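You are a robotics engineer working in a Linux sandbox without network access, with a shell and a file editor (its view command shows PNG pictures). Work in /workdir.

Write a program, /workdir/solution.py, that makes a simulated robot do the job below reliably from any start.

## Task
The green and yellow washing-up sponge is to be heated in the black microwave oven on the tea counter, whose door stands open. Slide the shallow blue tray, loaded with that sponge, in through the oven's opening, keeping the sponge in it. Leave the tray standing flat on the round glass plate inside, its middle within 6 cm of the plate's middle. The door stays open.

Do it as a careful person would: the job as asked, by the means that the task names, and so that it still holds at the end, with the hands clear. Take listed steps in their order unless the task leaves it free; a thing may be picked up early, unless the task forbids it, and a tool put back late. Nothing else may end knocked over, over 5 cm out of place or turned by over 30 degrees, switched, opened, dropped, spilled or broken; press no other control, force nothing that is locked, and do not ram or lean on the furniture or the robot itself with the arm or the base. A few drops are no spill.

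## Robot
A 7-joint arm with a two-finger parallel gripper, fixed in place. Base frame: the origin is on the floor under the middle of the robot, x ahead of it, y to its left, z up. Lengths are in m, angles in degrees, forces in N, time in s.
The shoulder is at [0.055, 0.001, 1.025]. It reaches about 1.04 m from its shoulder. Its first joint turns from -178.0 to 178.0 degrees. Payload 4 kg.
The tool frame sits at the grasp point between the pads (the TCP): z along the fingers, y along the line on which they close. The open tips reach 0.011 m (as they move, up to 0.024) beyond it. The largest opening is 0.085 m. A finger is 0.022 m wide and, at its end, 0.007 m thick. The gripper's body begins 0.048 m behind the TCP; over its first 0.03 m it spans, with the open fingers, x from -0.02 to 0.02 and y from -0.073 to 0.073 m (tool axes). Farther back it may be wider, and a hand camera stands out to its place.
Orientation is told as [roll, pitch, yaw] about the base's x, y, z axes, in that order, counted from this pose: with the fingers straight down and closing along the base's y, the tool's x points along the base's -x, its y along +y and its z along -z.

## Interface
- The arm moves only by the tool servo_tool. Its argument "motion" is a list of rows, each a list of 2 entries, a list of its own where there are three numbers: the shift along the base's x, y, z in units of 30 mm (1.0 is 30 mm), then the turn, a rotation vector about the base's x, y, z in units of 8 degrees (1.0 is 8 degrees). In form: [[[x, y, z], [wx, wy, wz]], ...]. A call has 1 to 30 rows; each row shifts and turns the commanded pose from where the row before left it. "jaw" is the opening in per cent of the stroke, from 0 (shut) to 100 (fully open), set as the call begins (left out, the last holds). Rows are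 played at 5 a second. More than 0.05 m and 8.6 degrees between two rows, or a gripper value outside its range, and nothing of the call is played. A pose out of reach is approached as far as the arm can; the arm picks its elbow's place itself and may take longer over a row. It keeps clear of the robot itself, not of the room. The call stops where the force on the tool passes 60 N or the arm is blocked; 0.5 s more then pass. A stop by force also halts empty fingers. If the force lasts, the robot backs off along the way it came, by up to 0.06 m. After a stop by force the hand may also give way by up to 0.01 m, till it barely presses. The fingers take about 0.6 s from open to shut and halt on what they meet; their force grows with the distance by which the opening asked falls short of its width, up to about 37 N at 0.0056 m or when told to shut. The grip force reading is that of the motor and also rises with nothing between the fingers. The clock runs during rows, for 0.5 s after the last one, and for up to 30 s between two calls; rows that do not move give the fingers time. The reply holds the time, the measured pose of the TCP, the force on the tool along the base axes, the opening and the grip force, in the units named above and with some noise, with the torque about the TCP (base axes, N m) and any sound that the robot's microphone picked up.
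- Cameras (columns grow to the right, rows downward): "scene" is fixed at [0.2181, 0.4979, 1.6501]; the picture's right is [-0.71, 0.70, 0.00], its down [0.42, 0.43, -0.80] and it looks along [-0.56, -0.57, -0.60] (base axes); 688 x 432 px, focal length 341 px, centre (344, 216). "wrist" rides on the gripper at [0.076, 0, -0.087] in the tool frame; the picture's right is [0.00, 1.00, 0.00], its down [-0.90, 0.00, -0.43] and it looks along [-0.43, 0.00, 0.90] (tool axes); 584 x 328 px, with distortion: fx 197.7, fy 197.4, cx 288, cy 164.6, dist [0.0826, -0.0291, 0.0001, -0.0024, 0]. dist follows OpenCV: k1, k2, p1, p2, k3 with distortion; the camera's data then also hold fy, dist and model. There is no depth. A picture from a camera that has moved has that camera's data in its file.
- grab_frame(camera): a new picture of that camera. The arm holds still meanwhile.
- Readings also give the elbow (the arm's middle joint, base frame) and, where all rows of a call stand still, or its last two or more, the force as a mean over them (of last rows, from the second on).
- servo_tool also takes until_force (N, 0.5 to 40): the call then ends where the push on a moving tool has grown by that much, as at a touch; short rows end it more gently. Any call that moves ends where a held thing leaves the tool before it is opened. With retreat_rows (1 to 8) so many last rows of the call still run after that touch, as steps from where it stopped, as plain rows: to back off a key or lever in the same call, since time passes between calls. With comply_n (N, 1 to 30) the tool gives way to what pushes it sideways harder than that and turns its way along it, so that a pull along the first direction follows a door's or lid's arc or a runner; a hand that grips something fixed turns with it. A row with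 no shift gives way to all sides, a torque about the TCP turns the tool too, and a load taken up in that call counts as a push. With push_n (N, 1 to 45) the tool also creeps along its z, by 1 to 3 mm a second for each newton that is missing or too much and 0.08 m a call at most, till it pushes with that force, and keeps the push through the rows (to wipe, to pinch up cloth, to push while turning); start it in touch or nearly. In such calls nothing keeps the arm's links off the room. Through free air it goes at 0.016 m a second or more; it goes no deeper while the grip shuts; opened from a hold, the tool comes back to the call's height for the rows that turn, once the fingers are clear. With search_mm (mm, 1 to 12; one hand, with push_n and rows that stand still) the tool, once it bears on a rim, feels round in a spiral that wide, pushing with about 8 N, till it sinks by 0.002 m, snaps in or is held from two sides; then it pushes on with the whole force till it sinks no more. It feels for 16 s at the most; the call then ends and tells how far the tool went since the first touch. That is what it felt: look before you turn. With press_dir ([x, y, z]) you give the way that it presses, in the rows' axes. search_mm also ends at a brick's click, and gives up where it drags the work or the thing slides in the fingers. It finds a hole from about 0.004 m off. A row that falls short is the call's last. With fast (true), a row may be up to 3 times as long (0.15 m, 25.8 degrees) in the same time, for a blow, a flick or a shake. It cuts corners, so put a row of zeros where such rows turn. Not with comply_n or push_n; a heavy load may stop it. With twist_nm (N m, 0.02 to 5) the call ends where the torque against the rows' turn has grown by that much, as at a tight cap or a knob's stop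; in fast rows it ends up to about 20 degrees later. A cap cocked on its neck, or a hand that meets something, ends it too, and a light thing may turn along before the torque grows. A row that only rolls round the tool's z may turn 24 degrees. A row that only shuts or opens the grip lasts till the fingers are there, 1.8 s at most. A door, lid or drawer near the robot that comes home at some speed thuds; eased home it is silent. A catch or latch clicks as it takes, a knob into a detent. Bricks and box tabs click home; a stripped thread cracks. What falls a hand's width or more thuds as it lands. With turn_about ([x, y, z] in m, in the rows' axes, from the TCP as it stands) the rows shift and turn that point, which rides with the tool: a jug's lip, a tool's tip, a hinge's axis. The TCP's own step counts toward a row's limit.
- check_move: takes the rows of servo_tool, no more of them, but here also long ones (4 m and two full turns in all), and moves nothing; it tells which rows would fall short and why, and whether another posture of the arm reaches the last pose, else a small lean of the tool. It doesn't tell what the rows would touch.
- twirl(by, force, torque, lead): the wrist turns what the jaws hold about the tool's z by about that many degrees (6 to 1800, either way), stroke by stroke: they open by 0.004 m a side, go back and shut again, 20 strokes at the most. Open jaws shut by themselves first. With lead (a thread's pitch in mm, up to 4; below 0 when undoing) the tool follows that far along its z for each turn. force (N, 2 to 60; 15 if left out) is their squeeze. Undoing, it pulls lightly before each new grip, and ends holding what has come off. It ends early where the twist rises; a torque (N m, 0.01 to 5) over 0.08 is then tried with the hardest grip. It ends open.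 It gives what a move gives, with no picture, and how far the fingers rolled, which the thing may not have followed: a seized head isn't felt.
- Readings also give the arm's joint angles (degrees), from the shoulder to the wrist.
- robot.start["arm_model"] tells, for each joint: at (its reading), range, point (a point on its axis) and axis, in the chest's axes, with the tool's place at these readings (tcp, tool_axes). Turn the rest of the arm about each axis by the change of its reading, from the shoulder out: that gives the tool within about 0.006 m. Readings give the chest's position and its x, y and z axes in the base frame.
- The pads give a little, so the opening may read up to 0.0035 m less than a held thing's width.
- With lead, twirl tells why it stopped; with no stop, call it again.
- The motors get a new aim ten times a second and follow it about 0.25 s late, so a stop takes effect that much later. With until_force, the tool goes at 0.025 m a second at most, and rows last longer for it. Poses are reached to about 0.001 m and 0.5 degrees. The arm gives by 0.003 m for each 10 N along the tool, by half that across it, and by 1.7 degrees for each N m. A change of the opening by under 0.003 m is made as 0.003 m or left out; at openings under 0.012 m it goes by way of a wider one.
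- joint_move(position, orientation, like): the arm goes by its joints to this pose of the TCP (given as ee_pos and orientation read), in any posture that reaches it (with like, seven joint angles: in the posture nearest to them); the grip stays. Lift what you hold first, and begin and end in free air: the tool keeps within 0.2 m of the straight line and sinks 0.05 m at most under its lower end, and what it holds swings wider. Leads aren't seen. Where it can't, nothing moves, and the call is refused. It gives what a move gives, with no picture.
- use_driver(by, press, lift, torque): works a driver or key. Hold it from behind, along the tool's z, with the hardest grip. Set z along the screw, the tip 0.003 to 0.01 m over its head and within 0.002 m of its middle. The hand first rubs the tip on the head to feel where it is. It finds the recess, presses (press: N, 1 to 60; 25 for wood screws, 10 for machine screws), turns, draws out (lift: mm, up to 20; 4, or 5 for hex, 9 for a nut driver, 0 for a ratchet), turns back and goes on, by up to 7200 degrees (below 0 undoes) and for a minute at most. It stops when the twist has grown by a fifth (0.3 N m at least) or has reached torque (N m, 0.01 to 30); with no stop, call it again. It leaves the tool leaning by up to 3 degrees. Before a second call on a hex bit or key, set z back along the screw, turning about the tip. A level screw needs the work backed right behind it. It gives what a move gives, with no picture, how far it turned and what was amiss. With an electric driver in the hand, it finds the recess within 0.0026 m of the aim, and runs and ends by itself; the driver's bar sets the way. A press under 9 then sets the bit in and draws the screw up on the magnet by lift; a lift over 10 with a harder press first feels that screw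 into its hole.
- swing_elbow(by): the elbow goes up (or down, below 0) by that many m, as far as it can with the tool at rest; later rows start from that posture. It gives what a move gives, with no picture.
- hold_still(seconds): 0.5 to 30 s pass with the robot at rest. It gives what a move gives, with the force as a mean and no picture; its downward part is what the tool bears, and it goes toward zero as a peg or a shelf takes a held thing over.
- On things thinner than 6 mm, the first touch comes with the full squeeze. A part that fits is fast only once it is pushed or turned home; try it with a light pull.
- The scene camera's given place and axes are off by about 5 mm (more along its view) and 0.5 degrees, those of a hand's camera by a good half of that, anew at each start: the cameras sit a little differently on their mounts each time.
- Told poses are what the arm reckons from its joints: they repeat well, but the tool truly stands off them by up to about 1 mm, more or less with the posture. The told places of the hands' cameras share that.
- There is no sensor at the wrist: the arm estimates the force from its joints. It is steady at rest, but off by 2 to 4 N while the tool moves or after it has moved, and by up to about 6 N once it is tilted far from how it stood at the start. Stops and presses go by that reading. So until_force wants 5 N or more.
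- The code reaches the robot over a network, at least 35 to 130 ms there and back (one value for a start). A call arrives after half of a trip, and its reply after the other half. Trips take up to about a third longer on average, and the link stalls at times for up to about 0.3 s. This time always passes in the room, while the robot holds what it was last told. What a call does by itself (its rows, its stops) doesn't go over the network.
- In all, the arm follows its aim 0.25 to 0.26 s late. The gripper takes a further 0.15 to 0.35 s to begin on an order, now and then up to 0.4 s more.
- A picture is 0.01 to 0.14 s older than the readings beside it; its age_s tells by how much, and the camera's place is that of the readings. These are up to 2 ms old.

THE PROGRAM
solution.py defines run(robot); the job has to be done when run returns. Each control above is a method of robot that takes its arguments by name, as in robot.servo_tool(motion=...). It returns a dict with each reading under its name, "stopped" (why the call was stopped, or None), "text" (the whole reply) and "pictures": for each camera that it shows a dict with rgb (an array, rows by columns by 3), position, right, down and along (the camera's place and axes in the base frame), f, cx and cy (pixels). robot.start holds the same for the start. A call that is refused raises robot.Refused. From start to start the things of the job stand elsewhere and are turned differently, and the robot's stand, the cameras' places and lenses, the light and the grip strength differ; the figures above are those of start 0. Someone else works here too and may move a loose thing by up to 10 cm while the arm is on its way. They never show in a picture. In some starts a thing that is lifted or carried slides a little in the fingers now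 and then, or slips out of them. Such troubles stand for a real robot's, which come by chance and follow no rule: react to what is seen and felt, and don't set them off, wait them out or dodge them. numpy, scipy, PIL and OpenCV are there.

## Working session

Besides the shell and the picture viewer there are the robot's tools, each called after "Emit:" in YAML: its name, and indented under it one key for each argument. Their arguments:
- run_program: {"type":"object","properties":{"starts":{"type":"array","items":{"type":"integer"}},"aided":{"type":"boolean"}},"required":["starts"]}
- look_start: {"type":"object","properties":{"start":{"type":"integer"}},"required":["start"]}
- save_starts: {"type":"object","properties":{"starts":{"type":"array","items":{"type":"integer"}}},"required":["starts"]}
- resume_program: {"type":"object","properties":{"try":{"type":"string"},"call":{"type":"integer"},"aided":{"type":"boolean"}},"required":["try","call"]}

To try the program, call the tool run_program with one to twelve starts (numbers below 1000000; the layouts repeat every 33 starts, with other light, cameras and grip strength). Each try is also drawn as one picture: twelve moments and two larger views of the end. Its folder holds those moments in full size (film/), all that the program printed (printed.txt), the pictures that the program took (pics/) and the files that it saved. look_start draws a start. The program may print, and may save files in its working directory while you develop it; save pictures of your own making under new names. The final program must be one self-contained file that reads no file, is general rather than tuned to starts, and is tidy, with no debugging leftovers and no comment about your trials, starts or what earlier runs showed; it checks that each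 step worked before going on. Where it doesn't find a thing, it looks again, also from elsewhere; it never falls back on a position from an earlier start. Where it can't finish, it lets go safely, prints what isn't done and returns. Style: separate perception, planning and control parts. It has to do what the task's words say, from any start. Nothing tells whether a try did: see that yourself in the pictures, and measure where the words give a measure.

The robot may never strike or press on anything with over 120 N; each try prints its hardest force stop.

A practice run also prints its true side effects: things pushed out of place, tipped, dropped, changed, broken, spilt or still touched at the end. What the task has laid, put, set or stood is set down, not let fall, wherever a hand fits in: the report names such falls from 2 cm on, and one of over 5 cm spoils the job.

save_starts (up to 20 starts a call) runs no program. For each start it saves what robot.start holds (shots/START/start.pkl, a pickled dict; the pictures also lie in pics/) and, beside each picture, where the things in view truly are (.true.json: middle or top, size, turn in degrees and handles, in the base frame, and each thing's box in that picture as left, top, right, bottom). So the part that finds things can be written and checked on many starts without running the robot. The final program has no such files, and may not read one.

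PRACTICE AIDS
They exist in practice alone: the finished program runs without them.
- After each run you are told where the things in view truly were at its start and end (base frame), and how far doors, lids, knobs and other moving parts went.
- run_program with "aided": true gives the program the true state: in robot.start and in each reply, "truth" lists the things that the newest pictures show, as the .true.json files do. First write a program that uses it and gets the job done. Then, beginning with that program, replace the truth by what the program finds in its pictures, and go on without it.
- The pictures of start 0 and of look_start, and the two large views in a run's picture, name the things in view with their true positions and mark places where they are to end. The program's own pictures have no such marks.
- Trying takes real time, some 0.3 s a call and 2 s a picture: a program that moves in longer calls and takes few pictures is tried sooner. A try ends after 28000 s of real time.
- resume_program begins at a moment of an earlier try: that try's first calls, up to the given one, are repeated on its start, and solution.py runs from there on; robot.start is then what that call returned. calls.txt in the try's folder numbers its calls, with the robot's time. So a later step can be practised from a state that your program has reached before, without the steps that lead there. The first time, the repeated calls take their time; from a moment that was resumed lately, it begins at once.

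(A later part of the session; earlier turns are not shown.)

```bash
cd /workdir && cat src/d_arm.py src/x_aided.py src/z_dev.py geo.py showsn.py mont.py base.py
```

```text
# ======================================================================================
# Control
# ======================================================================================


class Arm:
    """Moves the tool through frames given in the base frame and keeps the last readings."""

    ROW_TIME, SHIFT_UNIT, TURN_UNIT, STROKE = 0.2, 0.03, 8.0, 0.085
    REST = [[0, 0, 0], [0, 0, 0]]

    def __init__(self, robot):
        self.robot, self.reading = robot, robot.start

    @property
    def tool(self):
        axes = Rotation.from_euler("xyz", self.reading["orientation"], True).as_matrix()
        return frame(self.reading["ee_pos"], axes @ np.diag([-1.0, 1, -1]))

    @property
    def joints(self):
        return np.array(self.reading["joint angles"])

    @property
    def branch(self):
        return 1 if self.joints[5] > 0 else -1

    @property
    def opening(self):
        return self.reading["gripper_width"]

    @staticmethod
    def change(first, second):
        twist = Rotation.from_matrix(second[:3, :3] @ first[:3, :3].T).as_rotvec(degrees=True)
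        return second[:3, 3] - first[:3, 3], twist

    def rows(self, frames):
        steps = [self.change(*pair) for pair in zip([self.tool, *frames], frames)]
        return [[(shift / self.SHIFT_UNIT).tolist(), (twist / self.TURN_UNIT).tolist()]
                for shift, twist in steps]

    def is_at(self, goal, slack=1.0):
        shift, twist = self.change(self.tool, goal)
        return np.linalg.norm(shift) < 0.005 * slack and np.linalg.norm(twist) < 2 * slack

    def timed(self, frames, speed):
        """One frame for each row, with a soft start and a soft end."""
        frames = [self.tool, *frames]
        steps = [self.change(*pair) for pair in zip(frames, frames[1:])]
        marks = np.cumsum([0] + [max(np.linalg.norm(shift), 0.005 * np.linalg.norm(twist), 1e-6)
                                 for shift, twist in steps])
        count = int(marks[-1] / (speed * self.ROW_TIME)) + 3
        pace = np.minimum(np.minimum(np.arange(count), np.arange(count)[::-1]) + 1, 3)
        result = []
        for place in np.interp(np.cumsum(pace) / pace.sum() * marks[-1], marks, range(len(marks))):
            leg = min(int(place), len(steps) - 1)
            shift, twist = (part * (place - leg) for part in steps[leg])
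            axes = Rotation.from_rotvec(twist, degrees=True).as_matrix() @ frames[leg][:3, :3]
            result.append(frame(frames[leg][:3, 3] + shift, axes))
        return result

    def follow(self, frames, speed, **options):
        """Go through the frames; tell whether the last one was reached without a stop."""
        frames = self.timed(frames, speed)
        for first in range(0, len(frames), 30):
            part = frames[first:first + 30]
            self.reading = self.robot.servo_tool(motion=self.rows(part), **options)
            if self.reading["stopped"] or not self.is_at(part[-1]):
                return False
        return True

    def can_follow(self, frames):
        return "would fall short" not in self.robot.check_move(motion=self.rows(frames))

    def take_posture(self, goal, joints):
        angles = Rotation.from_matrix(goal[:3, :3] @ np.diag([-1.0, 1, -1])).as_euler("xyz", True)
        self.reading = self.robot.joint_move(
            position=goal[:3, 3].tolist(), orientation=angles.tolist(), like=joints.tolist())
        return self.is_at(goal, 2)

    def raise_elbow(self):
        self.reading = self.robot.swing_elbow(by=0.1)

    def open_to(self, opening):
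        self.reading = self.robot.servo_tool(motion=[self.REST] * 4,
                                             jaw=100 * opening / self.STROKE)

    def picture(self, camera="wrist"):
        reply = self.robot.grab_frame(camera=camera)
        if "ee_pos" in reply:
            self.reading = reply
        return reply["pictures"][camera]

def run(robot):
    arm=Arm(robot);K=Kinematics(robot.start);T=robot.truth
    do=T['microwave door'];pv=np.array(do['pivot']);h=np.array(do['handles'][0])-pv
    oven=level_frame([pv[0],pv[1],.9],np.degrees(np.arctan2(h[1],h[0]))-163.15)
    P=Planner(K,oven,100)
    def tray():
        arm.picture();t=T['ticket tray']
        return inverse(oven)@level_frame(np.array(t['centre'])-[0,0,.015],t['yaw'])
    def here(): return frame_pose(inverse(oven)@arm.tool)
    def go(path,speed,**k): return arm.follow([oven@pose_frame(p) for p in densify(path,.03)[1:]],speed,**k)
    def jm(q):
        try: return arm.take_posture(K.tool(np.array(q,float)),np.array(q,float))
        except robot.Refused as e: print('REFUSED',q,e)
    t=arm.tool;d=t[:3,3]-K.shoulder;az=np.degrees(np.arctan2(d[1],d[0]))
    up=t.copy();up[2,3]=max(t[2,3],1.24)
    arm.follow([up],.15);arm.open_to(.017)
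    jm([min(az,45),-5,0,75,0,52,0]);arm.picture();arm.picture('scene')
    for eye,target in (([-.17,-.18,.37],[.04,-.2,.15]),([-.17,.07,.40],[-.06,.15,0])):
        for q in P.viewpoints(np.array(eye),np.array(target),arm.joints):
            print('swing',P.swing_room(arm.joints,q))
            if P.swing_room(arm.joints,q)>.02 and jm(q): break
        print('view',here());tr=tray()
    m=tr[:3,3]+[.02,.169,0]
    pts=[m+[.039*np.cos(a),.039*np.sin(a),z] for a in np.arange(0,6.3,.1) for z in np.arange(0,.096,.005)]+[m+[0,y,z] for y in np.arange(-.077,0,.005) for z in np.arange(0.02,.09,.005)]
    P.set_clutter(np.array(pts))
    for attempt in range(4):
        print('TRAY',tr[:3,3],yaw_of(tr))
        X=next(P.transfers(tr),None)
        if X is None: print('NO PLAN');return
        print(X.grip,'swing',P.swing_room(arm.joints,X.posture),X.posture)
        if not jm(X.posture): return
        tray()
        D=densify(X.descent);k=np.argmax(D[:,2]<.14)
        print('rehearse',P.rehearse(X.descent,arm.joints))
        go(D[:k+1],.12);t2=tray()
        if np.abs(t2-tr).max()<.01: go(D[k:],.08);t2=tray()
        if np.abs(t2-tr).max()>.01:
            print('MOVED',t2[:3,3],yaw_of(t2));go(P.route(here(),arm.joints)[0],.12);tr=tray();continue
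        g=X.grip.pose(t2);held=X.grip.held
        go([here(),g],.025,until_force=10)
        arm.open_to(0);tray()
        ok=go([here(),X.carry[0]],.04);tray()
        for p in X.carry[1:]:
            if ok: ok=go([here(),p],.12)
            t=T['ticket tray'];print('   inhand',apply(inverse(arm.tool@held),t['centre'])-[0,0,.015])
        tray()
        if not ok:
            print('LOST',arm.reading['text']);arm.picture('scene');go(P.route(here(),arm.joints)[0],.12);tray();return
        if X.place is not None:
            go([here(),X.grip.pose(X.place)],.02,until_force=8);arm.open_to(.017);go([here(),shifted(here(),up=HOVER)],.04);tray()
            go(P.route(here(),arm.joints)[0],.12);tr=tray();continue
        e=[holding(s,held) for s in entry_places(X.yaw)]
        go([here()]+e[1:3],.05);tray()
        go([here()]+e[3:],.025,until_force=10);tray()
        go([here(),shifted(e[-1],0,-.011)],.01,until_force=7)
        t=T['ticket tray'];print('   inhand',apply(inverse(arm.tool@held),t['centre'])-[0,0,.015])
        arm.open_to(.015)
        p=here()
        go([p,shifted(p,0,.012),shifted(p,-.03,.018),shifted(p,-.06,.026),shifted(p,-.09,.03)],.025,until_force=10);tray()
        go([here(),shifted(p,-.18,.08)],.08);tray();return

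import pickle
np.set_printoptions(precision=4,suppress=True,linewidth=200)
class Spy:
    def __init__(s,robot):
        s.r=robot;s.start=robot.start;s.Refused=robot.Refused;s.truth={};s.n=0;s.k=0;s.last=s.start;s.upd(s.start)
    def upd(s,r):
        for x in r.get('truth') or []: s.truth[x['name']]=x
        if 'ee_pos' in r: s.last=r
    def __getattr__(s,name):
        def call(**k):
            r=getattr(s.r,name)(**k);s.upd(r);s.k+=1
            known=('stopped','text','t','ee_pos','orientation','force','ft_torque','gripper_width','grasp_force','joint angles','elbow',"joints allow a turn about the tool's z of",'chest position','chest axes','truth','pictures','mean force')
            tr=[(x['centre'],x['yaw'],x['tilt']) for x in r.get('truth') or [] if x['name']=='ticket tray']
            if name=='grab_frame':
                p=dict(r['pictures'][k['camera']]);p.update(cam=k['camera'],truth=dict(s.truth),reading={a:b for a,b in s.last.items() if a not in('pictures','truth')})
                pickle.dump(p,open('snap%02d.pkl'%s.n,'wb'));print('  #%d snap%02d'%(s.k,s.n),k['camera'],*tr);s.n+=1
            elif 'ee_pos' in r:
                print('  #%d'%s.k,name[:5],len(k.get('motion',[])),'t',r['t'],r['ee_pos'],'q',[round(x) for x in r['joint angles']],'F',r['force'],'w',r['gripper_width'],r['grasp_force'],*tr,r['stopped'] or '',{a:b for a,b in r.items() if a not in known} or '')
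            else: print('  #%d'%s.k,name,r['text'][:200])
            return r
        return call
_run=run
def run(robot): _run(Spy(robot))
import builtins,io
_log=open('log.txt','w')
def print(*a,**k): builtins.print(*a,file=_log,flush=True)
from base import *
import json
class Cam:
    def __init__(s,p,o=None,yaw=0):
        s.rgb=p['rgb'];s.c=np.array(p['position'],float);s.R=np.array([p['right'],p['down'],p['along']],float)
        if o is not None: s.c=rz(-yaw)@(s.c-o);s.R=s.R@rz(yaw)
        s.K=np.array([[p['f'],0,p['cx']],[0,p.get('fy',p['f']),p['cy']],[0,0,1.]]);s.d=np.array(p.get('dist',np.zeros(5)),float)
    def ray(s,uv):
        n=cv2.undistortPoints(np.array(uv,float).reshape(-1,1,2),s.K,s.d).reshape(-1,2)
        r=np.c_[n,np.ones(len(n))]@s.R;return r/np.linalg.norm(r,axis=1)[:,None]
    def proj(s,P):
        q=(np.array(P,float)-s.c)@s.R.T;z=np.maximum(q[...,2],1e-3);x=q[...,0]/z;y=q[...,1]/z;r=np.minimum(x*x+y*y,3.2);k1,k2,p1,p2,_=s.d
        g=1+k1*r+k2*r*r
        return np.stack([(x*g+2*p1*x*y+p2*(r+2*x*x))*s.K[0,0]+s.K[0,2],(y*g+p1*(r+2*y*y)+2*p2*x*y)*s.K[1,1]+s.K[1,2]],-1)
def tri(obs):
    A=np.zeros((3,3));b=np.zeros(3)
    for c,uv in obs:
        r=c.ray(uv)[0];M=np.eye(3)-np.outer(r,r);A+=M;b+=M@c.c
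    p=np.linalg.solve(A,b);return p,np.array([np.linalg.norm(c.proj(p)-uv) for c,uv in obs]).round(1)
def load(d,n,frame=True):
    p=pickle.load(open(f'{d}/snap{n:02d}.pkl','rb'));c=Cam(p,*oven_truth(p['truth'])) if frame else Cam(p);c.p=p;return c
def truth(s):
    T={}
    for c in ('scene','wrist'):
        for t in json.load(open(f'shots/{s}/pics/000_{c}.true.json'))['things']: T.setdefault(t['name'],t)
    return T
def ortho(c,org,ax,ay,ra,rb,res=.001,grid=.05):
    a=np.arange(ra[0],ra[1],res*np.sign(ra[1]-ra[0]));b=np.arange(rb[0],rb[1],res*np.sign(rb[1]-rb[0]))
    P=np.array(org)+a[None,:,None]*np.array(ax)+b[:,None,None]*np.array(ay)
    uv=c.proj(P).astype(np.float32);im=cv2.remap(np.ascontiguousarray(c.rgb),uv[...,0],uv[...,1],cv2.INTER_CUBIC)
    g=im.copy()
    for k in range(-100,200):
        v=k*grid
        if min(ra)<v<max(ra): i=int(round(abs(v-ra[0])/res));cv2.line(g,(i,0),(i,9999),(0,255,255));cv2.putText(im,'%g'%round(v,3),(i+2,12),0,.4,(255,0,0));cv2.putText(g,'%g'%round(v,3),(i+2,12),0,.4,(255,0,0))
        if min(rb)<v<max(rb): i=int(round(abs(v-rb[0])/res));cv2.line(g,(0,i),(9999,i),(0,255,255));cv2.putText(im,'%g'%round(v,3),(2,i-2),0,.4,(255,0,0));cv2.putText(g,'%g'%round(v,3),(2,i-2),0,.4,(255,0,0))
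    return (im*.7+g*.3).astype(np.uint8)
import pickle,sys,glob
from mont import mont
P=[]
for a in sys.argv[1:]:
    if '/' in a: d=a
    else: P.append((d.split('start')[1]+':'+a,pickle.load(open(f'{d}/snap{int(a):02d}.pkl','rb'))))
mont([p['rgb'] for n,p in P],3,'v/a.jpg',[n for n,p in P])
import pickle,numpy as np,cv2,sys
def mont(ims,cols,name,labels=None,scale=1):
    h=max(i.shape[0] for i in ims);w=max(i.shape[1] for i in ims)
    rows=(len(ims)+cols-1)//cols
    M=np.zeros((rows*h,cols*w,3),np.uint8)
    for k,i in enumerate(ims):
        i=np.ascontiguousarray(i).copy()
        if labels: cv2.putText(i,str(labels[k]),(5,22),0,0.8,(255,255,0),2)
        M[k//cols*h:k//cols*h+i.shape[0],k%cols*w:k%cols*w+i.shape[1]]=i
    if scale!=1: M=cv2.resize(M,None,fx=scale,fy=scale,interpolation=cv2.INTER_AREA if scale<1 else cv2.INTER_CUBIC)
    cv2.imwrite(name,M[:,:,::-1])
if __name__=='__main__':
    D=[pickle.load(open(f'shots/{s}/start.pkl','rb')) for s in range(33)]
    for c in ('scene','wrist'):
        for a in range(0,33,9):
            mont([d['pictures'][c]['rgb'] for d in D[a:a+9]],3,f'v/{c}{a}.jpg',list(range(a,a+9)))
import pickle
import numpy as np, cv2
from scipy.spatial.transform import Rotation as Rot
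np.set_printoptions(precision=4,suppress=True,linewidth=200)
DOWN=np.diag([-1.,1,-1])
def rz(a): return Rot.from_euler('z',a,degrees=True).as_matrix()
def tool_axes(heading,dip):
    return rz(heading)@Rot.from_euler('y',dip,degrees=True).as_matrix()@np.array([[0,0,1.],[0,-1,0],[1,0,0]])
def pose(r): return np.array(r['ee_pos']),Rot.from_euler('xyz',r['orientation'],degrees=True).as_matrix()@DOWN
class Arm:
    def __init__(s,robot): s.robot=robot;s.r=robot.start;s.n=0;s.truth={};s.upd(s.r)
    def upd(s,r):
        if 'ee_pos' in r: s.r=r
        t=r.get('truth')
        if t:
            if isinstance(t,dict): t=t['things']
            for x in t: s.truth[x['name']]=x
    def move(s,p,R=None,step=.04,turn=7,**k):
        p0,R0=pose(s.r)
        w=np.zeros(3) if R is None else Rot.from_matrix(R@R0.T).as_rotvec(degrees=True)
        d=np.array(p)-p0
        n=int(max(1,np.ceil(np.linalg.norm(d)/step),np.ceil(np.linalg.norm(w)/turn)))
        rows=[[list(d/n/.03),list(w/n/8)]]*n
        for i in range(0,n,30):
            s.upd(s.robot.servo_tool(motion=rows[i:i+30],**k))
            if s.r['stopped']: break
        p1,R1=pose(s.r)
        print('move',np.array(p),'err',p1-p,'ang',0 if R is None else round(np.degrees(Rot.from_matrix(R@R1.T).magnitude()),2),s.r['stopped'],s.r['joint angles'],s.r['force'],s.r['gripper_width'],s.r['grasp_force'],s.r['t'])
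        return s.r
    def jaw(s,j):
        s.upd(s.robot.servo_tool(motion=[[[0,0,0],[0,0,0]]]*3,jaw=j));print(s.r['text'])
    def snap(s,cam='wrist'):
        r=s.robot.grab_frame(camera=cam);s.upd(r)
        pic=dict(r['pictures'][cam]);pic['pose']=pose(s.r);pic['truth']=dict(s.truth);pic['cam']=cam;pic['width']=s.r['gripper_width'];pic['q']=s.r['joint angles']
        pickle.dump(pic,open('snap%02d.pkl'%s.n,'wb'));s.n+=1
        return pic
def oven_truth(T):
    do=T['microwave door'];pv=np.array(do['pivot']);h=np.array(do['handles'][0])-pv
    return pv*[1,1,0],(np.degrees(np.arctan2(h[1],h[0]))-163.15+180)%360-180
```

Emit:
run_program:
  starts: [5,7,8,10,24,27,29,3,12,23,32,1]
  aided: true

```text
start 5: the program ran to its end; ended at 138 s after 56 calls; force stops 0; side effects: none; picture: runs/007_start5/film.png
truly, at the start (base frame, m): ticket tray middle [0.068, 0.75, 0.915], turned 38.0 degrees; microwave plate top [0.43, 0.651, 0.952], turned -52.0 degrees; microwave power dial middle [0.416, 0.358, 1.094], turned to 180.0 degrees (shut 0.0, open 180.0); microwave timer dial middle [0.416, 0.358, 0.997], turned to -0.0 degrees (shut 0.0, open 300.0); microwave door middle [0.033, 0.587, 1.041], turned to 100.0 degrees (shut 0.0, open 100.0)
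truly, at the end (base frame, m): ticket tray middle [0.415, 0.639, 0.967], turned 38.0 degrees; microwave door middle [0.033, 0.587, 1.041], turned to 100.0 degrees (shut 0.0, open 100.0); counter sponge middle [0.415, 0.638, 0.972]; microwave turntable middle [0.43, 0.651, 0.948], turned to 0.0 degrees (shut 0.0, open 90.0); microwave power dial middle [0.416, 0.358, 1.094], turned to 180.0 degrees (shut 0.0, open 180.0); microwave timer dial middle [0.416, 0.358, 0.997], turned to -0.0 degrees (shut 0.0, open 300.0); mug middle [-0.01, 0.88, 0.947], turned -52.0 degrees
truly, parts that move: microwave power dial turns from 0 (shut) to 180 (open) degrees: 180 at the start, 180 to 180 on the way, 180 at the end; microwave timer dial turns from 0 (shut) to 300 (open) degrees: -0 at the start, -0 to -0 on the way, -0 at the end; microwave door turns from 0 (shut) to 100 (open) degrees: 100 at the start, 100 to 100 on the way, 100 at the end; microwave turntable turns from 0 (shut) to 90 (open) degrees: 0 at the start, 0 to 0 on the way, 0 at the end

start 7: the program ran to its end; ended at 87 s after 48 calls; force stops 0; side effects: ticket tray was lifted, not slid; picture: runs/007_start7/film.png
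truly, at the start (base frame, m): ticket tray middle [0.225, 0.547, 0.915], turned 52.0 degrees; microwave door middle [0.222, 0.372, 1.041], turned to 100.0 degrees (shut 0.0, open 100.0); counter sponge middle [0.225, 0.547, 0.92]; microwave power dial middle [0.647, 0.237, 1.094], turned to 180.0 degrees (shut 0.0, open 180.0)
truly, at the end (base frame, m): ticket tray middle [0.468, 0.285, 0.915], turned 62.0 degrees; microwave plate top [0.594, 0.526, 0.952], turned -38.0 degrees; microwave power dial middle [0.647, 0.237, 1.094], turned to 180.0 degrees (shut 0.0, open 180.0); microwave timer dial middle [0.647, 0.237, 0.997], turned to -0.0 degrees (shut 0.0, open 300.0); counter sponge middle [0.469, 0.284, 0.92]; microwave door middle [0.222, 0.372, 1.041], turned to 100.0 degrees (shut 0.0, open 100.0); microwave turntable middle [0.594, 0.526, 0.948], turned to 0.0 degrees (shut 0.0, open 90.0)
truly, parts that move: microwave door turns from 0 (shut) to 100 (open) degrees: 100 at the start, 100 to 100 on the way, 100 at the end; microwave power dial turns from 0 (shut) to 180 (open) degrees: 180 at the start, 180 to 180 on the way, 180 at the end; microwave timer dial turns from 0 (shut) to 300 (open) degrees: -0 at the start, -0 to -0 on the way, -0 at the end; microwave turntable turns from 0 (shut) to 90 (open) degrees: 0 at the start, 0 to 0 on the way, 0 at the end

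start 8: the program ran to its end; ended at 38 s after 24 calls; force stops 0; side effects: none; picture: runs/007_start8/film.png
truly, at the start (base frame, m): ticket tray middle [0.313, -0.525, 0.915], turned -94.0 degrees; microwave plate top [0.015, -0.779, 0.952], turned 176.0 degrees; microwave door middle [0.235, -0.442, 1.041], turned to 100.0 degrees (shut 0.0, open 100.0); counter sponge middle [0.313, -0.525, 0.92]; mug middle [0.461, -0.556, 0.947], turned 176.0 degrees; mug middle [0.6, -0.565, 0.947], turned 176.0 degrees
truly, at the end (base frame, m): ticket tray middle [0.318, -0.525, 0.915], turned -94.0 degrees; microwave plate top [0.015, -0.779, 0.952], turned 176.0 degrees; microwave door middle [0.235, -0.442, 1.041], turned to 100.0 degrees (shut 0.0, open 100.0); mug middle [0.461, -0.556, 0.947], turned 176.0 degrees; counter sponge middle [0.32, -0.525, 0.92]; lid middle [0.303, -0.855, 1.11], turned -94.0 degrees; mug middle [0.6, -0.565, 0.947], turned 176.0 degrees; teaspoon middle [0.544, -0.702, 0.907], turned 176.0 degrees; water bottle middle [0.303, -0.855, 1.006], turned -94.0 degrees
truly, parts that move: microwave door turns from 0 (shut) to 100 (open) degrees: 100 at the start, 100 to 100 on the way, 100 at the end; microwave power dial turns from 0 (shut) to 180 (open) degrees: 180 at the start, 180 to 180 on the way, 180 at the end; microwave timer dial turns from 0 (shut) to 300 (open) degrees: -0 at the start, -0 to -0 on the way, -0 at the end; microwave turntable turns from 0 (shut) to 90 (open) degrees: 0 at the start, 0 to 0 on the way, 0 at the end

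start 10: the program ran to its end; ended at 123 s after 61 calls; force stops 0; side effects: none; picture: runs/007_start10/film.png
truly, at the start (base frame, m): ticket tray middle [0.567, 0.561, 0.915], turned 0.0 degrees; microwave plate top [0.778, 0.257, 0.952], turned -90.0 degrees; microwave door middle [0.428, 0.455, 1.041], turned to 100.0 degrees (shut 0.0, open 100.0); microwave timer dial middle [0.584, 0.037, 0.997], turned to -0.0 degrees (shut 0.0, open 300.0); counter sponge middle [0.567, 0.561, 0.92]
truly, at the end (base frame, m): ticket tray middle [0.76, 0.258, 0.967], turned 0.0 degrees; microwave door middle [0.428, 0.455, 1.041], turned to 100.0 degrees (shut 0.0, open 100.0); counter sponge middle [0.76, 0.261, 0.972]; microwave turntable middle [0.778, 0.257, 0.948], turned to 0.1 degrees (shut 0.0, open 90.0); microwave power dial middle [0.584, 0.037, 1.094], turned to 180.0 degrees (shut 0.0, open 180.0); microwave timer dial middle [0.584, 0.037, 0.997], turned to -0.0 degrees (shut 0.0, open 300.0); lid middle [0.836, 0.55, 1.11], turned 0.0 degrees; water bottle middle [0.836, 0.55, 1.006], turned 0.0 degrees; mug middle [0.588, 0.711, 0.947], turned -90.0 degrees
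truly, parts that move: microwave door turns from 0 (shut) to 100 (open) degrees: 100 at the start, 100 to 100 on the way, 100 at the end; microwave timer dial turns from 0 (shut) to 300 (open) degrees: -0 at the start, -0 to -0 on the way, -0 at the end; microwave power dial turns from 0 (shut) to 180 (open) degrees: 180 at the start, 180 to 180 on the way, 180 at the end; microwave turntable turns from 0 (shut) to 90 (open) degrees: 0 at the start, 0 to 0.1 on the way, 0.1 at the end

start 24: the program ran to its end; ended at 121 s after 61 calls; force stops 0; side effects: none; picture: runs/007_start24/film.png
truly, at the start (base frame, m): ticket tray middle [0.015, 0.706, 0.915], turned 44.0 degrees; microwave door middle [0.06, 0.548, 1.041], turned to 100.0 degrees (shut 0.0, open 100.0); microwave power dial middle [0.465, 0.36, 1.094], turned to 180.0 degrees (shut 0.0, open 180.0); microwave timer dial middle [0.465, 0.36, 0.997], turned to -0.0 degrees (shut 0.0, open 300.0); counter sponge middle [0.015, 0.706, 0.92]
truly, at the end (base frame, m): ticket tray middle [0.434, 0.64, 0.967], turned 44.0 degrees; microwave power dial middle [0.465, 0.36, 1.094], turned to 180.0 degrees (shut 0.0, open 180.0); microwave timer dial middle [0.465, 0.36, 0.997], turned to -0.0 degrees (shut 0.0, open 300.0); counter sponge middle [0.434, 0.638, 0.972]; microwave turntable middle [0.448, 0.653, 0.948], turned to 0.1 degrees (shut 0.0, open 90.0); microwave door middle [0.06, 0.548, 1.041], turned to 100.0 degrees (shut 0.0, open 100.0)
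truly, parts that move: microwave door turns from 0 (shut) to 100 (open) degrees: 100 at the start, 100 to 100 on the way, 100 at the end; microwave power dial turns from 0 (shut) to 180 (open) degrees: 180 at the start, 180 to 180 on the way, 180 at the end; microwave timer dial turns from 0 (shut) to 300 (open) degrees: -0 at the start, -0 to -0 on the way, -0 at the end; microwave turntable turns from 0 (shut) to 90 (open) degrees: 0 at the start, 0 to 0.1 on the way, 0.1 at the end

start 27: the program ran to its end; ended at 52 s after 24 calls; force stops 0; side effects: none; picture: runs/007_start27/film.png
truly, at the start (base frame, m): ticket tray middle [0.123, 0.619, 0.915], turned 51.0 degrees; microwave plate top [0.508, 0.616, 0.952], turned -39.0 degrees; microwave power dial middle [0.56, 0.327, 1.094], turned to 180.0 degrees (shut 0.0, open 180.0); microwave timer dial middle [0.56, 0.327, 0.997], turned to -0.0 degrees (shut 0.0, open 300.0); microwave door middle [0.135, 0.464, 1.041], turned to 100.0 degrees (shut 0.0, open 100.0); microwave turntable middle [0.508, 0.616, 0.948], turned to 0.0 degrees (shut 0.0, open 90.0)
truly, at the end (base frame, m): ticket tray middle [0.121, 0.62, 0.915], turned 51.0 degrees; microwave door middle [0.135, 0.464, 1.041], turned to 100.0 degrees (shut 0.0, open 100.0); lid middle [0.315, 0.843, 1.11], turned 51.0 degrees; counter sponge middle [0.119, 0.622, 0.92]; mug middle [0.018, 0.728, 0.947], turned -39.0 degrees; water bottle middle [0.315, 0.843, 1.006], turned 51.0 degrees; teaspoon middle [0.029, 0.854, 0.907], turned -39.0 degrees; mug middle [-0.092, 0.815, 0.947], turned -39.0 degrees; mug middle [0.205, 0.962, 0.947], turned -39.0 degrees
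truly, parts that move: microwave power dial turns from 0 (shut) to 180 (open) degrees: 180 at the start, 180 to 180 on the way, 180 at the end; microwave timer dial turns from 0 (shut) to 300 (open) degrees: -0 at the start, -0 to -0 on the way, -0 at the end; microwave door turns from 0 (shut) to 100 (open) degrees: 100 at the start, 100 to 100 on the way, 100 at the end; microwave turntable turns from 0 (shut) to 90 (open) degrees: 0 at the start, 0 to 0 on the way, 0 at the end

start 29: the program ran to its end; ended at 125 s after 56 calls; force stops 0; side effects: none; picture: runs/007_start29/film.png
truly, at the start (base frame, m): ticket tray middle [0.55, -0.479, 0.915], turned -94.0 degrees; microwave plate top [0.257, -0.731, 0.952], turned 176.0 degrees; microwave power dial middle [0.052, -0.521, 1.094], turned to 180.0 degrees (shut 0.0, open 180.0); microwave timer dial middle [0.052, -0.521, 0.997], turned to -0.0 degrees (shut 0.0, open 300.0); microwave door middle [0.48, -0.396, 1.041], turned to 100.0 degrees (shut 0.0, open 100.0); microwave turntable middle [0.257, -0.731, 0.948], turned to 0.0 degrees (shut 0.0, open 90.0)
truly, at the end (base frame, m): ticket tray middle [0.258, -0.711, 0.967], turned -94.0 degrees; microwave door middle [0.48, -0.396, 1.041], turned to 100.0 degrees (shut 0.0, open 100.0); counter sponge middle [0.259, -0.711, 0.972]; microwave turntable middle [0.257, -0.731, 0.948], turned to 0.0 degrees (shut 0.0, open 90.0); microwave power dial middle [0.052, -0.521, 1.094], turned to 180.0 degrees (shut 0.0, open 180.0); microwave timer dial middle [0.052, -0.521, 0.997], turned to -0.0 degrees (shut 0.0, open 300.0); lid middle [0.544, -0.81, 1.11], turned -94.0 degrees; water bottle middle [0.544, -0.81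, 1.006], turned -94.0 degrees; mug middle [0.698, -0.51, 0.947], turned 176.0 degrees
truly, parts that move: microwave power dial turns from 0 (shut) to 180 (open) degrees: 180 at the start, 180 to 180 on the way, 180 at the end; microwave timer dial turns from 0 (shut) to 300 (open) degrees: -0 at the start, -0 to -0 on the way, -0 at the end; microwave door turns from 0 (shut) to 100 (open) degrees: 100 at the start, 100 to 100 on the way, 100 at the end; microwave turntable turns from 0 (shut) to 90 (open) degrees: 0 at the start, 0 to 0 on the way, 0 at the end

start 3: the program ran to its end; ended at 64 s after 37 calls; force stops 0; side effects: none; picture: runs/007_start3/film.png
truly, at the start (base frame, m): ticket tray middle [0.28, -0.555, 0.915], turned -89.0 degrees; microwave plate top [-0.017, -0.779, 0.952], turned -179.0 degrees; microwave door middle [0.171, -0.423, 1.041], turned to 100.0 degrees (shut 0.0, open 100.0); microwave timer dial middle [-0.242, -0.591, 0.997], turned to -0.0 degrees (shut 0.0, open 300.0)
truly, at the end (base frame, m): ticket tray middle [-0.018, -0.759, 0.967], turned -88.0 degrees; microwave door middle [0.171, -0.423, 1.041], turned to 100.0 degrees (shut 0.0, open 100.0); counter sponge middle [-0.018, -0.759, 0.972]; microwave turntable middle [-0.017, -0.779, 0.948], turned to -0.0 degrees (shut 0.0, open 90.0); microwave power dial middle [-0.242, -0.591, 1.094], turned to 180.0 degrees (shut 0.0, open 180.0); microwave timer dial middle [-0.242, -0.591, 0.997], turned to -0.0 degrees (shut 0.0, open 300.0); lid middle [0.277, -0.828, 1.11], turned -89.0 degrees; water bottle middle [0.277, -0.828, 1.006], turned -89.0 degrees; mug middle [0.431, -0.572, 0.947], turned -179.0 degrees
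truly, parts that move: microwave door turns from 0 (shut) to 100 (open) degrees: 100 at the start, 100 to 100 on the way, 100 at the end; microwave timer dial turns from 0 (shut) to 300 (open) degrees: -0 at the start, -0 to -0 on the way, -0 at the end; microwave power dial turns from 0 (shut) to 180 (open) degrees: 180 at the start, 180 to 180 on the way, 180 at the end; microwave turntable turns from 0 (shut) to 90 (open) degrees: 0 at the start, 0 to 0 on the way, -0 at the end

start 12: the program ran to its end; ended at 70 s after 37 calls; force stops 0; side effects: none; picture: runs/007_start12/film.png
truly, at the start (base frame, m): ticket tray middle [0.657, -0.458, 0.915], turned -88.0 degrees; microwave plate top [0.363, -0.706, 0.952], turned -178.0 degrees; microwave door middle [0.547, -0.348, 1.041], turned to 100.0 degrees (shut 0.0, open 100.0); microwave power dial middle [0.135, -0.52, 1.094], turned to 180.0 degrees (shut 0.0, open 180.0); counter sponge middle [0.657, -0.458, 0.92]; microwave timer dial middle [0.135, -0.52, 0.997], turned to -0.0 degrees (shut 0.0, open 300.0)
truly, at the end (base frame, m): ticket tray middle [0.362, -0.687, 0.967], turned -88.0 degrees; microwave door middle [0.547, -0.348, 1.041], turned to 100.0 degrees (shut 0.0, open 100.0); counter sponge middle [0.363, -0.689, 0.972]; microwave turntable middle [0.363, -0.706, 0.948], turned to -0.0 degrees (shut 0.0, open 90.0); microwave power dial middle [0.135, -0.52, 1.094], turned to 180.0 degrees (shut 0.0, open 180.0); microwave timer dial middle [0.135, -0.52, 0.997], turned to -0.0 degrees (shut 0.0, open 300.0); water bottle middle [0.657, -0.753, 1.006], turned -88.0 degrees; mug middle [0.808, -0.473, 0.947], turned -178.0 degrees
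truly, parts that move: microwave door turns from 0 (shut) to 100 (open) degrees: 100 at the start, 100 to 100 on the way, 100 at the end; microwave power dial turns from 0 (shut) to 180 (open) degrees: 180 at the start, 180 to 180 on the way, 180 at the end; microwave timer dial turns from 0 (shut) to 300 (open) degrees: -0 at the start, -0 to -0 on the way, -0 at the end; microwave turntable turns from 0 (shut) to 90 (open) degrees: 0 at the start, 0 to 0 on the way, -0 at the end

start 23: the program ran to its end; ended at 75 s after 37 calls; force stops 0; side effects: none; picture: runs/007_start23/film.png
truly, at the start (base frame, m): ticket tray middle [0.422, -0.566, 0.915], turned -94.0 degrees; microwave plate top [0.105, -0.766, 0.952], turned 176.0 degrees; microwave door middle [0.325, -0.428, 1.041], turned to 100.0 degrees (shut 0.0, open 100.0); microwave power dial middle [-0.102, -0.558, 1.094], turned to 180.0 degrees (shut 0.0, open 180.0); microwave timer dial middle [-0.102, -0.558, 0.997], turned to -0.0 degrees (shut 0.0, open 300.0); counter sponge middle [0.422, -0.566, 0.92]
truly, at the end (base frame, m): ticket tray middle [0.104, -0.745, 0.967], turned -94.0 degrees; microwave door middle [0.325, -0.428, 1.041], turned to 100.0 degrees (shut 0.0, open 100.0); counter sponge middle [0.105, -0.745, 0.972]; microwave turntable middle [0.105, -0.766, 0.948], turned to -0.0 degrees (shut 0.0, open 90.0); microwave timer dial middle [-0.102, -0.558, 0.997], turned to -0.0 degrees (shut 0.0, open 300.0); lid middle [0.393, -0.842, 1.11], turned -94.0 degrees; water bottle middle [0.393, -0.842, 1.006], turned -94.0 degrees; mug middle [0.57, -0.596, 0.947], turned 176.0 degrees
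truly, parts that move: microwave door turns from 0 (shut) to 100 (open) degrees: 100 at the start, 100 to 100 on the way, 100 at the end; microwave power dial turns from 0 (shut) to 180 (open) degrees: 180 at the start, 180 to 180 on the way, 180 at the end; microwave timer dial turns from 0 (shut) to 300 (open) degrees: -0 at the start, -0 to -0 on the way, -0 at the end; microwave turntable turns from 0 (shut) to 90 (open) degrees: 0 at the start, 0 to 0 on the way, -0 at the end

start 32: the program ran to its end; ended at 65 s after 37 calls; force stops 0; side effects: none; picture: runs/007_start32/film.png
truly, at the start (base frame, m): ticket tray middle [0.51, -0.523, 0.915], turned -92.0 degrees; microwave plate top [0.198, -0.746, 0.952], turned 178.0 degrees; microwave door middle [0.409, -0.403, 1.041], turned to 100.0 degrees (shut 0.0, open 100.0); microwave power dial middle [-0.015, -0.544, 1.094], turned to 180.0 degrees (shut 0.0, open 180.0); microwave timer dial middle [-0.015, -0.544, 0.997], turned to -0.0 degrees (shut 0.0, open 300.0)
truly, at the end (base frame, m): ticket tray middle [0.197, -0.725, 0.967], turned -93.0 degrees; microwave door middle [0.409, -0.403, 1.041], turned to 100.0 degrees (shut 0.0, open 100.0); counter sponge middle [0.198, -0.725, 0.972]; microwave turntable middle [0.198, -0.746, 0.948], turned to 0.0 degrees (shut 0.0, open 90.0); microwave power dial middle [-0.015, -0.544, 1.094], turned to 180.0 degrees (shut 0.0, open 180.0); microwave timer dial middle [-0.015, -0.544, 0.997], turned to -0.0 degrees (shut 0.0, open 300.0); lid middle [0.488, -0.814, 1.11], turned -92.0 degrees; water bottle middle [0.488, -0.814, 1.006], turned -92.0 degrees; mug middle [0.659, -0.549, 0.947], turned 178.0 degrees
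truly, parts that move: microwave door turns from 0 (shut) to 100 (open) degrees: 100 at the start, 100 to 100 on the way, 100 at the end; microwave power dial turns from 0 (shut) to 180 (open) degrees: 180 at the start, 180 to 180 on the way, 180 at the end; microwave timer dial turns from 0 (shut) to 300 (open) degrees: -0 at the start, -0 to -0 on the way, -0 at the end; microwave turntable turns from 0 (shut) to 90 (open) degrees: 0 at the start, 0 to 0 on the way, 0 at the end

start 1: the program ran to its end; ended at 70 s after 37 calls; force stops 0; side effects: none; picture: runs/007_start1/film.png
truly, at the start (base frame, m): ticket tray middle [0.512, -0.18, 0.915], turned -50.0 degrees; microwave plate top [0.486, -0.615, 0.952], turned -140.0 degrees; microwave power dial middle [0.192, -0.612, 1.094], turned to 180.0 degrees (shut 0.0, open 180.0); microwave timer dial middle [0.192, -0.612, 0.997], turned to -0.0 degrees (shut 0.0, open 300.0); microwave door middle [0.407, -0.221, 1.041], turned to 100.0 degrees (shut 0.0, open 100.0)
truly, at the end (base frame, m): ticket tray middle [0.472, -0.6, 0.967], turned -50.0 degrees; microwave door middle [0.407, -0.221, 1.041], turned to 100.0 degrees (shut 0.0, open 100.0); counter sponge middle [0.474, -0.596, 0.972]; microwave turntable middle [0.486, -0.615, 0.948], turned to -6.7 degrees (shut 0.0, open 90.0); microwave power dial middle [0.192, -0.612, 1.094], turned to 180.0 degrees (shut 0.0, open 180.0); microwave timer dial middle [0.192, -0.612, 0.997], turned to -0.0 degrees (shut 0.0, open 300.0); water bottle middle [0.745, -0.469, 1.006], turned -50.0 degrees; mug middle [0.639, -0.098, 0.947], turned -140.0 degrees
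truly, parts that move: microwave power dial turns from 0 (shut) to 180 (open) degrees: 180 at the start, 180 to 180 on the way, 180 at the end; microwave timer dial turns from 0 (shut) to 300 (open) degrees: -0 at the start, -0 to -0 on the way, -0 at the end; microwave door turns from 0 (shut) to 100 (open) degrees: 100 at the start, 100 to 100 on the way, 100 at the end; microwave turntable turns from 0 (shut) to 90 (open) degrees: 0 at the start, -6.8 to 0 on the way, -6.7 at the end
```

```bash
cd /workdir && for s in 7 8 27; do echo == $s; cut -c1-260 runs/007_start$s/log.txt | tail -n 26; done
```

```text
== 7
  #37 snap13 wrist ([0.467, 0.284, 0.915], 62.0, 0)
  #38 servo 7 t 75.8 [0.506, 0.2341, 0.9669] q [-3, 28, -2, 130, 76, -56, -23] F [2.0, 1.3, 2.7] w 0.0168 0.2 ([0.467, 0.284, 0.915], 62.0, 0)  
  #39 snap14 wrist ([0.467, 0.284, 0.915], 62.0, 0)
  #40 servo 10 t 78.4 [0.5051, 0.234, 0.931] q [-4, 35, -2, 131, 71, -58, -14] F [2.5, -0.3, 3.1] w 0.0168 0.1 ([0.467, 0.284, 0.915], 62.0, 0)  
  #41 servo 4 t 80.2 [0.5051, 0.2341, 0.931] q [-4, 35, -2, 131, 71, -58, -14] F [2.6, 0.1, 3.7] w 0.0036 26.1 ([0.466, 0.284, 0.915], 62.0, 0)  
  #42 snap15 wrist ([0.466, 0.284, 0.915], 62.0, 0)
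  #43 servo 7 t 81.8 [0.5061, 0.2338, 0.9634] q [-4, 29, -2, 130, 75, -55, -22] F [4.2, 1.2, -0.5] w 0.0 24.2 ([0.468, 0.285, 0.915], 62.0, 0) stopped in row 6: the held thing left the tool; the commanded pose is now the measured one {'stopped in row 6': 'the 
  #44 snap16 wrist ([0.468, 0.285, 0.915], 62.0, 0)
   inhand [ 0.0013 -0.0001 -0.0317]
  #45 snap17 wrist ([0.468, 0.285, 0.915], 62.0, 0)
LOST t: 81.8
ee_pos: [0.5061, 0.2338, 0.9634]
orientation: [0.5, 63.8, -117.7]
force: [4.2, 1.2, -0.5]
ft_torque: [0.1, -0.09, 0.07]
gripper_width: 0.0
grasp_force: 24.2
joint angles: [-3.9, 28.9, -2.3, 130.1, 75.4, -55.4, -22.2]
elbow: [0.262, -0.019, 1.393]
joints allow a turn about the tool's z of: [320.0, -200.0]
chest position: [0.0002, 0.0001, 1.0248]
chest axes: [[1.0, 0.0, 0.0], [0.0, 1.0, 0.0], [0.0, 0.0, 1.0]]
stopped in row 6: the held thing left the tool; the commanded pose is now the measured one
  #46 snap18 scene ([0.468, 0.285, 0.915], 62.0, 0)
  #47 servo 15 t 86.5 [0.5138, 0.2327, 1.2643] q [-7, 8, -2, 92, 112, -74, -86] F [2.6, 0.1, -0.1] w 0.0 24.3 ([0.468, 0.285, 0.915], 62.0, 0)  
  #48 snap19 wrist ([0.468, 0.285, 0.915], 62.0, 0)
== 8
  #18 snap07 wrist ([0.312, -0.525, 0.915], -94.0, 0)
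  #19 servo 7 t 34.3 [0.3798, -0.5097, 0.9725] q [-49, 30, -2, 86, 28, 47, -63] F [-0.7, 1.2, 0.5] w 0.0 23.6 ([0.318, -0.525, 0.915], -94.0, 0) stopped in row 7: the held thing left the tool; the commanded pose is now the measured one {'stopped in row 7': 'th
  #20 snap08 wrist ([0.318, -0.525, 0.915], -94.0, 0)
   inhand [-0.0002 -0.0027 -0.0349]
   inhand [-0.0002 -0.0027 -0.0349]
   inhand [-0.0002 -0.0027 -0.0349]
   inhand [-0.0002 -0.0027 -0.0349]
   inhand [-0.0002 -0.0027 -0.0349]
   inhand [-0.0002 -0.0027 -0.0349]
  #21 snap09 wrist ([0.318, -0.525, 0.915], -94.0, 0)
LOST t: 34.3
ee_pos: [0.3798, -0.5097, 0.9725]
orientation: [-0.1, 27.6, 86.1]
force: [-0.7, 1.2, 0.5]
ft_torque: [0.06, -0.15, 0.08]
gripper_width: 0.0
grasp_force: 23.6
joint angles: [-49.3, 30.3, -1.7, 86.4, 28.4, 46.9, -62.6]
elbow: [0.1938, -0.1641, 1.3879]
joints allow a turn about the tool's z of: [180.0, -260.0]
chest position: [0.0, 0.0001, 1.0247]
chest axes: [[1.0, 0.0, 0.0], [0.0, 1.0, 0.0], [0.0, 0.0, 1.0]]
stopped in row 7: the held thing left the tool; the commanded pose is now the measured one
  #22 snap10 scene ([0.318, -0.525, 0.915], -94.0, 0)
  #23 servo 15 t 38.2 [0.3798, -0.509, 1.264] q [-49, 31, -3, 30, 22, 99, -40] F [-0.1, 0.1, -0.4] w 0.0 23.3 ([0.318, -0.525, 0.915], -94.0, 0)  
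  #24 snap11 wrist ([0.318, -0.525, 0.915], -94.0, 0)
== 27
  #18 snap07 wrist ([0.121, 0.619, 0.915], 51.0, 0)
  #19 servo 7 t 46.6 [0.0657, 0.6408, 0.9733] q [87, 38, -22, 76, 43, 57, -72] F [-2.2, -0.6, -0.8] w 0.0 31.1 ([0.121, 0.62, 0.915], 51.0, 0) stopped in row 7: the held thing left the tool; the commanded pose is now the measured one {'stopped in row 7': 'the 
  #20 snap08 wrist ([0.121, 0.62, 0.915], 51.0, 0)
   inhand [-0.0015  0.002  -0.036 ]
   inhand [-0.0015  0.002  -0.036 ]
   inhand [-0.0015  0.002  -0.036 ]
   inhand [-0.0015  0.002  -0.036 ]
   inhand [-0.0015  0.002  -0.036 ]
   inhand [-0.0015  0.002  -0.036 ]
  #21 snap09 wrist ([0.121, 0.62, 0.915], 51.0, 0)
LOST t: 46.6
ee_pos: [0.0657, 0.6408, 0.9733]
orientation: [0.1, 28.0, -128.8]
force: [-2.2, -0.6, -0.8]
ft_torque: [0.2, -0.36, -0.31]
gripper_width: 0.0
grasp_force: 31.1
joint angles: [86.7, 37.7, -22.2, 76.4, 43.0, 57.0, -72.2]
elbow: [0.08, 0.254, 1.3589]
joints allow a turn about the tool's z of: [110.0, -260.0]
chest position: [0.0001, -0.0001, 1.0248]
chest axes: [[1.0, 0.0, 0.0], [0.0, 1.0, 0.0], [0.0, 0.0, 1.0]]
stopped in row 7: the held thing left the tool; the commanded pose is now the measured one
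  #22 snap10 scene ([0.121, 0.62, 0.915], 51.0, 0)
  #23 servo 15 t 51.6 [0.1198, 0.6652, 1.2641] q [68, 30, -36, 43, 22, 74, -33] F [-2.1, -1.3, 0.0] w 0.0 31.4 ([0.121, 0.62, 0.915], 51.0, 0)  
  #24 snap11 wrist ([0.121, 0.62, 0.915], 51.0, 0)
```

```bash
cd /workdir && cut -c1-260 runs/007_start1/log.txt | tail -n 34; grep -h -B1 -A1 REFUSED runs/007_*/log.txt | cut -c1-300; grep MOVED runs/007_*/log.txt
```

```text
rehearse (np.float64(0.031159188866615298), array([ 17.7534,  28.3832,   1.3898, 130.3438, -78.2119, -56.7788,  23.115 ]))
  #12 servo 12 t 30.8 [0.5377, -0.1237, 1.0368] q [18, 20, 0, 121, -96, -60, 44] F [-3.0, 0.0, -0.2] w 0.0168 0.2 ([0.512, -0.18, 0.915], -50.0, 0)  
  #13 snap05 wrist ([0.512, -0.18, 0.915], -50.0, 0)
  #14 servo 7 t 32.8 [0.5393, -0.1234, 0.9659] q [17, 28, 1, 130, -78, -57, 23] F [-2.9, -0.8, -0.9] w 0.0168 0.0 ([0.512, -0.18, 0.915], -50.0, 0)  
  #15 snap06 wrist ([0.512, -0.18, 0.915], -50.0, 0)
  #16 servo 9 t 35.3 [0.5397, -0.1222, 0.9324] q [16, 34, 0, 132, -74, -60, 14] F [-2.1, -1.6, -0.6] w 0.0168 0.0 ([0.512, -0.18, 0.915], -50.0, 0)  
  #17 servo 4 t 37.0 [0.5396, -0.1223, 0.9324] q [16, 34, 0, 132, -73, -60, 14] F [-1.8, -1.1, -1.2] w 0.0036 35.5 ([0.512, -0.18, 0.915], -50.0, 0)  
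  #18 snap07 wrist ([0.512, -0.18, 0.915], -50.0, 0)
  #19 servo 7 t 39.1 [0.5404, -0.1223, 0.9665] q [17, 28, 0, 130, -79, -57, 24] F [-3.3, -0.6, -1.5] w 0.0036 35.5 ([0.512, -0.179, 0.949], -50.0, 0)  
  #20 snap08 wrist ([0.512, -0.179, 0.949], -50.0, 0)
  #21 servo 10 t 41.9 [0.5749, -0.138, 1.1409] q [15, 14, 1, 107, -105, -61, 69] F [-2.7, -0.6, -2.3] w 0.0036 35.6 ([0.541, -0.192, 1.118], -56.0, 2)  
   inhand [-0.0004 -0.0004 -0.0066]
  #22 servo 6 t 43.7 [0.5525, -0.1519, 1.2246] q [15, 8, 1, 97, -113, -69, 83] F [-2.3, -0.3, -1.2] w 0.0036 35.4 ([0.515, -0.203, 1.202], -60.0, 2)  
   inhand [-0.0004  0.     -0.0061]
  #23 servo 8 t 45.8 [0.4411, -0.2239, 1.2513] q [9, -17, 10, 114, -115, -48, 104] F [-2.2, -0.8, -1.4] w 0.0036 35.5 ([0.416, -0.282, 1.222], -47.0, 4)  
   inhand [-0.0005 -0.     -0.0127]
  #24 servo 7 t 47.8 [0.378, -0.2941, 1.2186] q [5, -23, 20, 123, -110, -39, 105] F [-3.2, -1.5, -0.8] w 0.0036 35.9 ([0.349, -0.35, 1.19], -51.0, 4)  
   inhand [-0.001   0.0001 -0.0121]
  #25 servo 6 t 49.5 [0.346, -0.3395, 1.1501] q [0, -22, 35, 134, -85, -19, 90] F [-1.8, -1.3, -0.6] w 0.0036 35.7 ([0.319, -0.397, 1.121], -48.0, 4)  
   inhand [-0.0012 -0.0004 -0.0129]
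  #26 servo 6 t 51.4 [0.3561, -0.3745, 1.083] q [34, -21, 72, 140, -42, -29, 52] F [-3.1, -0.8, -1.3] w 0.0036 35.9 ([0.328, -0.431, 1.054], -49.0, 4)  
   inhand [-0.0014 -0.0001 -0.0126]
  #27 snap09 wrist ([0.329, -0.431, 1.054], -49.0, 4)
  #28 servo 18 t 55.7 [0.4425, -0.475, 0.9975] q [80, -42, 114, 127, -31, -45, 56] F [-2.0, -0.2, 0.7] w 0.0036 35.5 ([0.415, -0.533, 0.967], -50.0, 0)  
  #29 snap10 wrist ([0.415, -0.533, 0.967], -50.0, 0)
  #30 servo 20 t 60.3 [0.4996, -0.5429, 0.9974] q [88, -48, 120, 111, -36, -38, 65] F [-3.6, 2.3, 6.2] w 0.0036 35.4 ([0.472, -0.6, 0.967], -50.0, 0)  
  #31 snap11 wrist ([0.472, -0.6, 0.967], -50.0, 0)
  #32 servo 9 t 62.0 [0.5, -0.5434, 0.9974] q [88, -48, 120, 111, -36, -39, 64] F [-2.6, -0.3, 0.5] w 0.0036 35.4 ([0.472, -0.6, 0.967], -50.0, 0) stopped in row 5: the force on the tool changed by as much as was asked; the commanded pose now lies on the row's
   inhand [-0.001  -0.     -0.0139]
  #33 servo 4 t 63.9 [0.4999, -0.5434, 0.9974] q [88, -48, 120, 111, -36, -38, 64] F [-2.2, -0.4, -0.8] w 0.0148 0.1 ([0.472, -0.6, 0.967], -50.0, 0)  
  #34 servo 23 t 66.3 [0.4883, -0.5312, 1.0094] q [86, -45, 119, 113, -37, -38, 64] F [-3.1, -0.5, -2.5] w 0.0148 0.1 ([0.472, -0.6, 0.967], -50.0, 0) stopped in row 9: the force on the tool changed by as much as was asked; the commanded pose now lies on the r
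  #35 snap12 wrist ([0.472, -0.6, 0.967], -50.0, 0)
  #36 servo 14 t 69.7 [0.3839, -0.4059, 1.0774] q [51, -21, 91, 135, -39, -29, 50] F [-2.5, -0.3, -1.0] w 0.0148 0.1 ([0.472, -0.6, 0.967], -50.0, 0)  
  #37 snap13 wrist ([0.472, -0.6, 0.967], -50.0, 0)
```

```bash
cd /workdir && python showsn.py runs/007_start1 6 7 8 9 10 11 12 13 runs/007_start8 8 && grep -h inhand runs/007_start{5,10,24,29,3,12,23,32}/log.txt | awk '{print}' | tr -d '\n' | cut -c1-4000
```

```text
   inhand [ 0.0006 -0.001  -0.0005]   inhand [ 0.001  -0.0007 -0.0007]   inhand [-0.     -0.0007  0.0001]   inhand [ 0.0007 -0.0005 -0.0004]   inhand [ 0.     -0.0003  0.0001]   inhand [ 0.0003 -0.0009 -0.0004]   inhand [ 0.0006 -0.0006 -0.0011]   inhand [-0.0002 -0.0014 -0.0008]   inhand [-0.0004  0.0006 -0.0013]   inhand [-0.0003  0.0006 -0.0041]   inhand [ 0.0002  0.0001 -0.0046]   inhand [ 0.0002  0.0011 -0.0045]   inhand [ 0.0001  0.0006 -0.0049]   inhand [-0.0003  0.0015 -0.0049]   inhand [ 0.0005  0.0004 -0.0007]   inhand [ 0.0006 -0.0003 -0.0063]   inhand [-0.      0.0003 -0.0062]   inhand [ 0.0002 -0.0001 -0.0058]   inhand [ 0.0009 -0.0003 -0.006 ]   inhand [-0.0003  0.0005 -0.0122]   inhand [ 0.0006  0.0001 -0.0102]   inhand [ 0.0003  0.     -0.0001]   inhand [ 0.0006  0.0003 -0.0008]   inhand [ 0.0001 -0.0003 -0.0001]   inhand [-0.      0.0001 -0.0003]   inhand [-0.0001 -0.0005 -0.0004]   inhand [-0.0003 -0.0001 -0.0016]   inhand [-0.0001  0.0005 -0.0006]   inhand [-0.0003  0.0004 -0.0003]   inhand [-0.0005 -0.0003 -0.0003]   inhand [ 0.0004 -0.0002 -0.0008]   inhand [ 0.0002 -0.0001 -0.0006]   inhand [ 0.0003 -0.0002 -0.0008]   inhand [ 0.0004  0.0001 -0.0099]   inhand [ 0.0002 -0.0006 -0.0046]   inhand [ 0.0002  0.0005 -0.0041]   inhand [ 0.0003 -0.0001 -0.0048]   inhand [ 0.      0.0002 -0.0043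]   inhand [ 0.0002 -0.0003 -0.0049]   inhand [ 0.0002  0.0001 -0.0046]   inhand [ 0.0008 -0.0003 -0.0002]   inhand [ 0.0006 -0.0005 -0.0002]   inhand [ 0.0003 -0.0001 -0.0006]   inhand [ 0.0007 -0.0002 -0.0007]   inhand [ 0.0005 -0.0001 -0.0001]   inhand [-0.0001  0.0002 -0.0008]   inhand [ 0.0006  0.0001 -0.0005]   inhand [-0.0006 -0.0004 -0.0001]   inhand [-0.0003 -0.     -0.0009]   inhand [ 0.0012 -0.0003 -0.0002]   inhand [ 0.0007  0.0002 -0.0006]   inhand [ 0.0005  0.0001 -0.0008]   inhand [ 0.0007 -0.0001 -0.0003]   inhand [ 0.0005  0.0003 -0.001 ]   inhand [ 0.0008 -0.0003 -0.0008]   inhand [ 0.0005 -0.0007 -0.0006]   inhand [ 0.0001 -0.0005 -0.0007]   inhand [-0.0006 -0.0006 -0.0002]   inhand [-0.0002 -0.0014 -0.0011]   inhand [-0.0005 -0.0013 -0.001 ]   inhand [-0.0003 -0.0016 -0.0014]   inhand [-0.0008 -0.0008 -0.0011]   inhand [-0.0002 -0.0013 -0.0012]   inhand [-0.0003 -0.0013 -0.0009]   inhand [-0.0011 -0.0014 -0.0007]   inhand [-0.0006 -0.0016 -0.0012]   inhand [-0.0013 -0.0016 -0.0013]   inhand [-0.0015 -0.0017 -0.0011]   inhand [-0.0011 -0.0022 -0.0009]   inhand [-0.0009 -0.0026 -0.0003]
```

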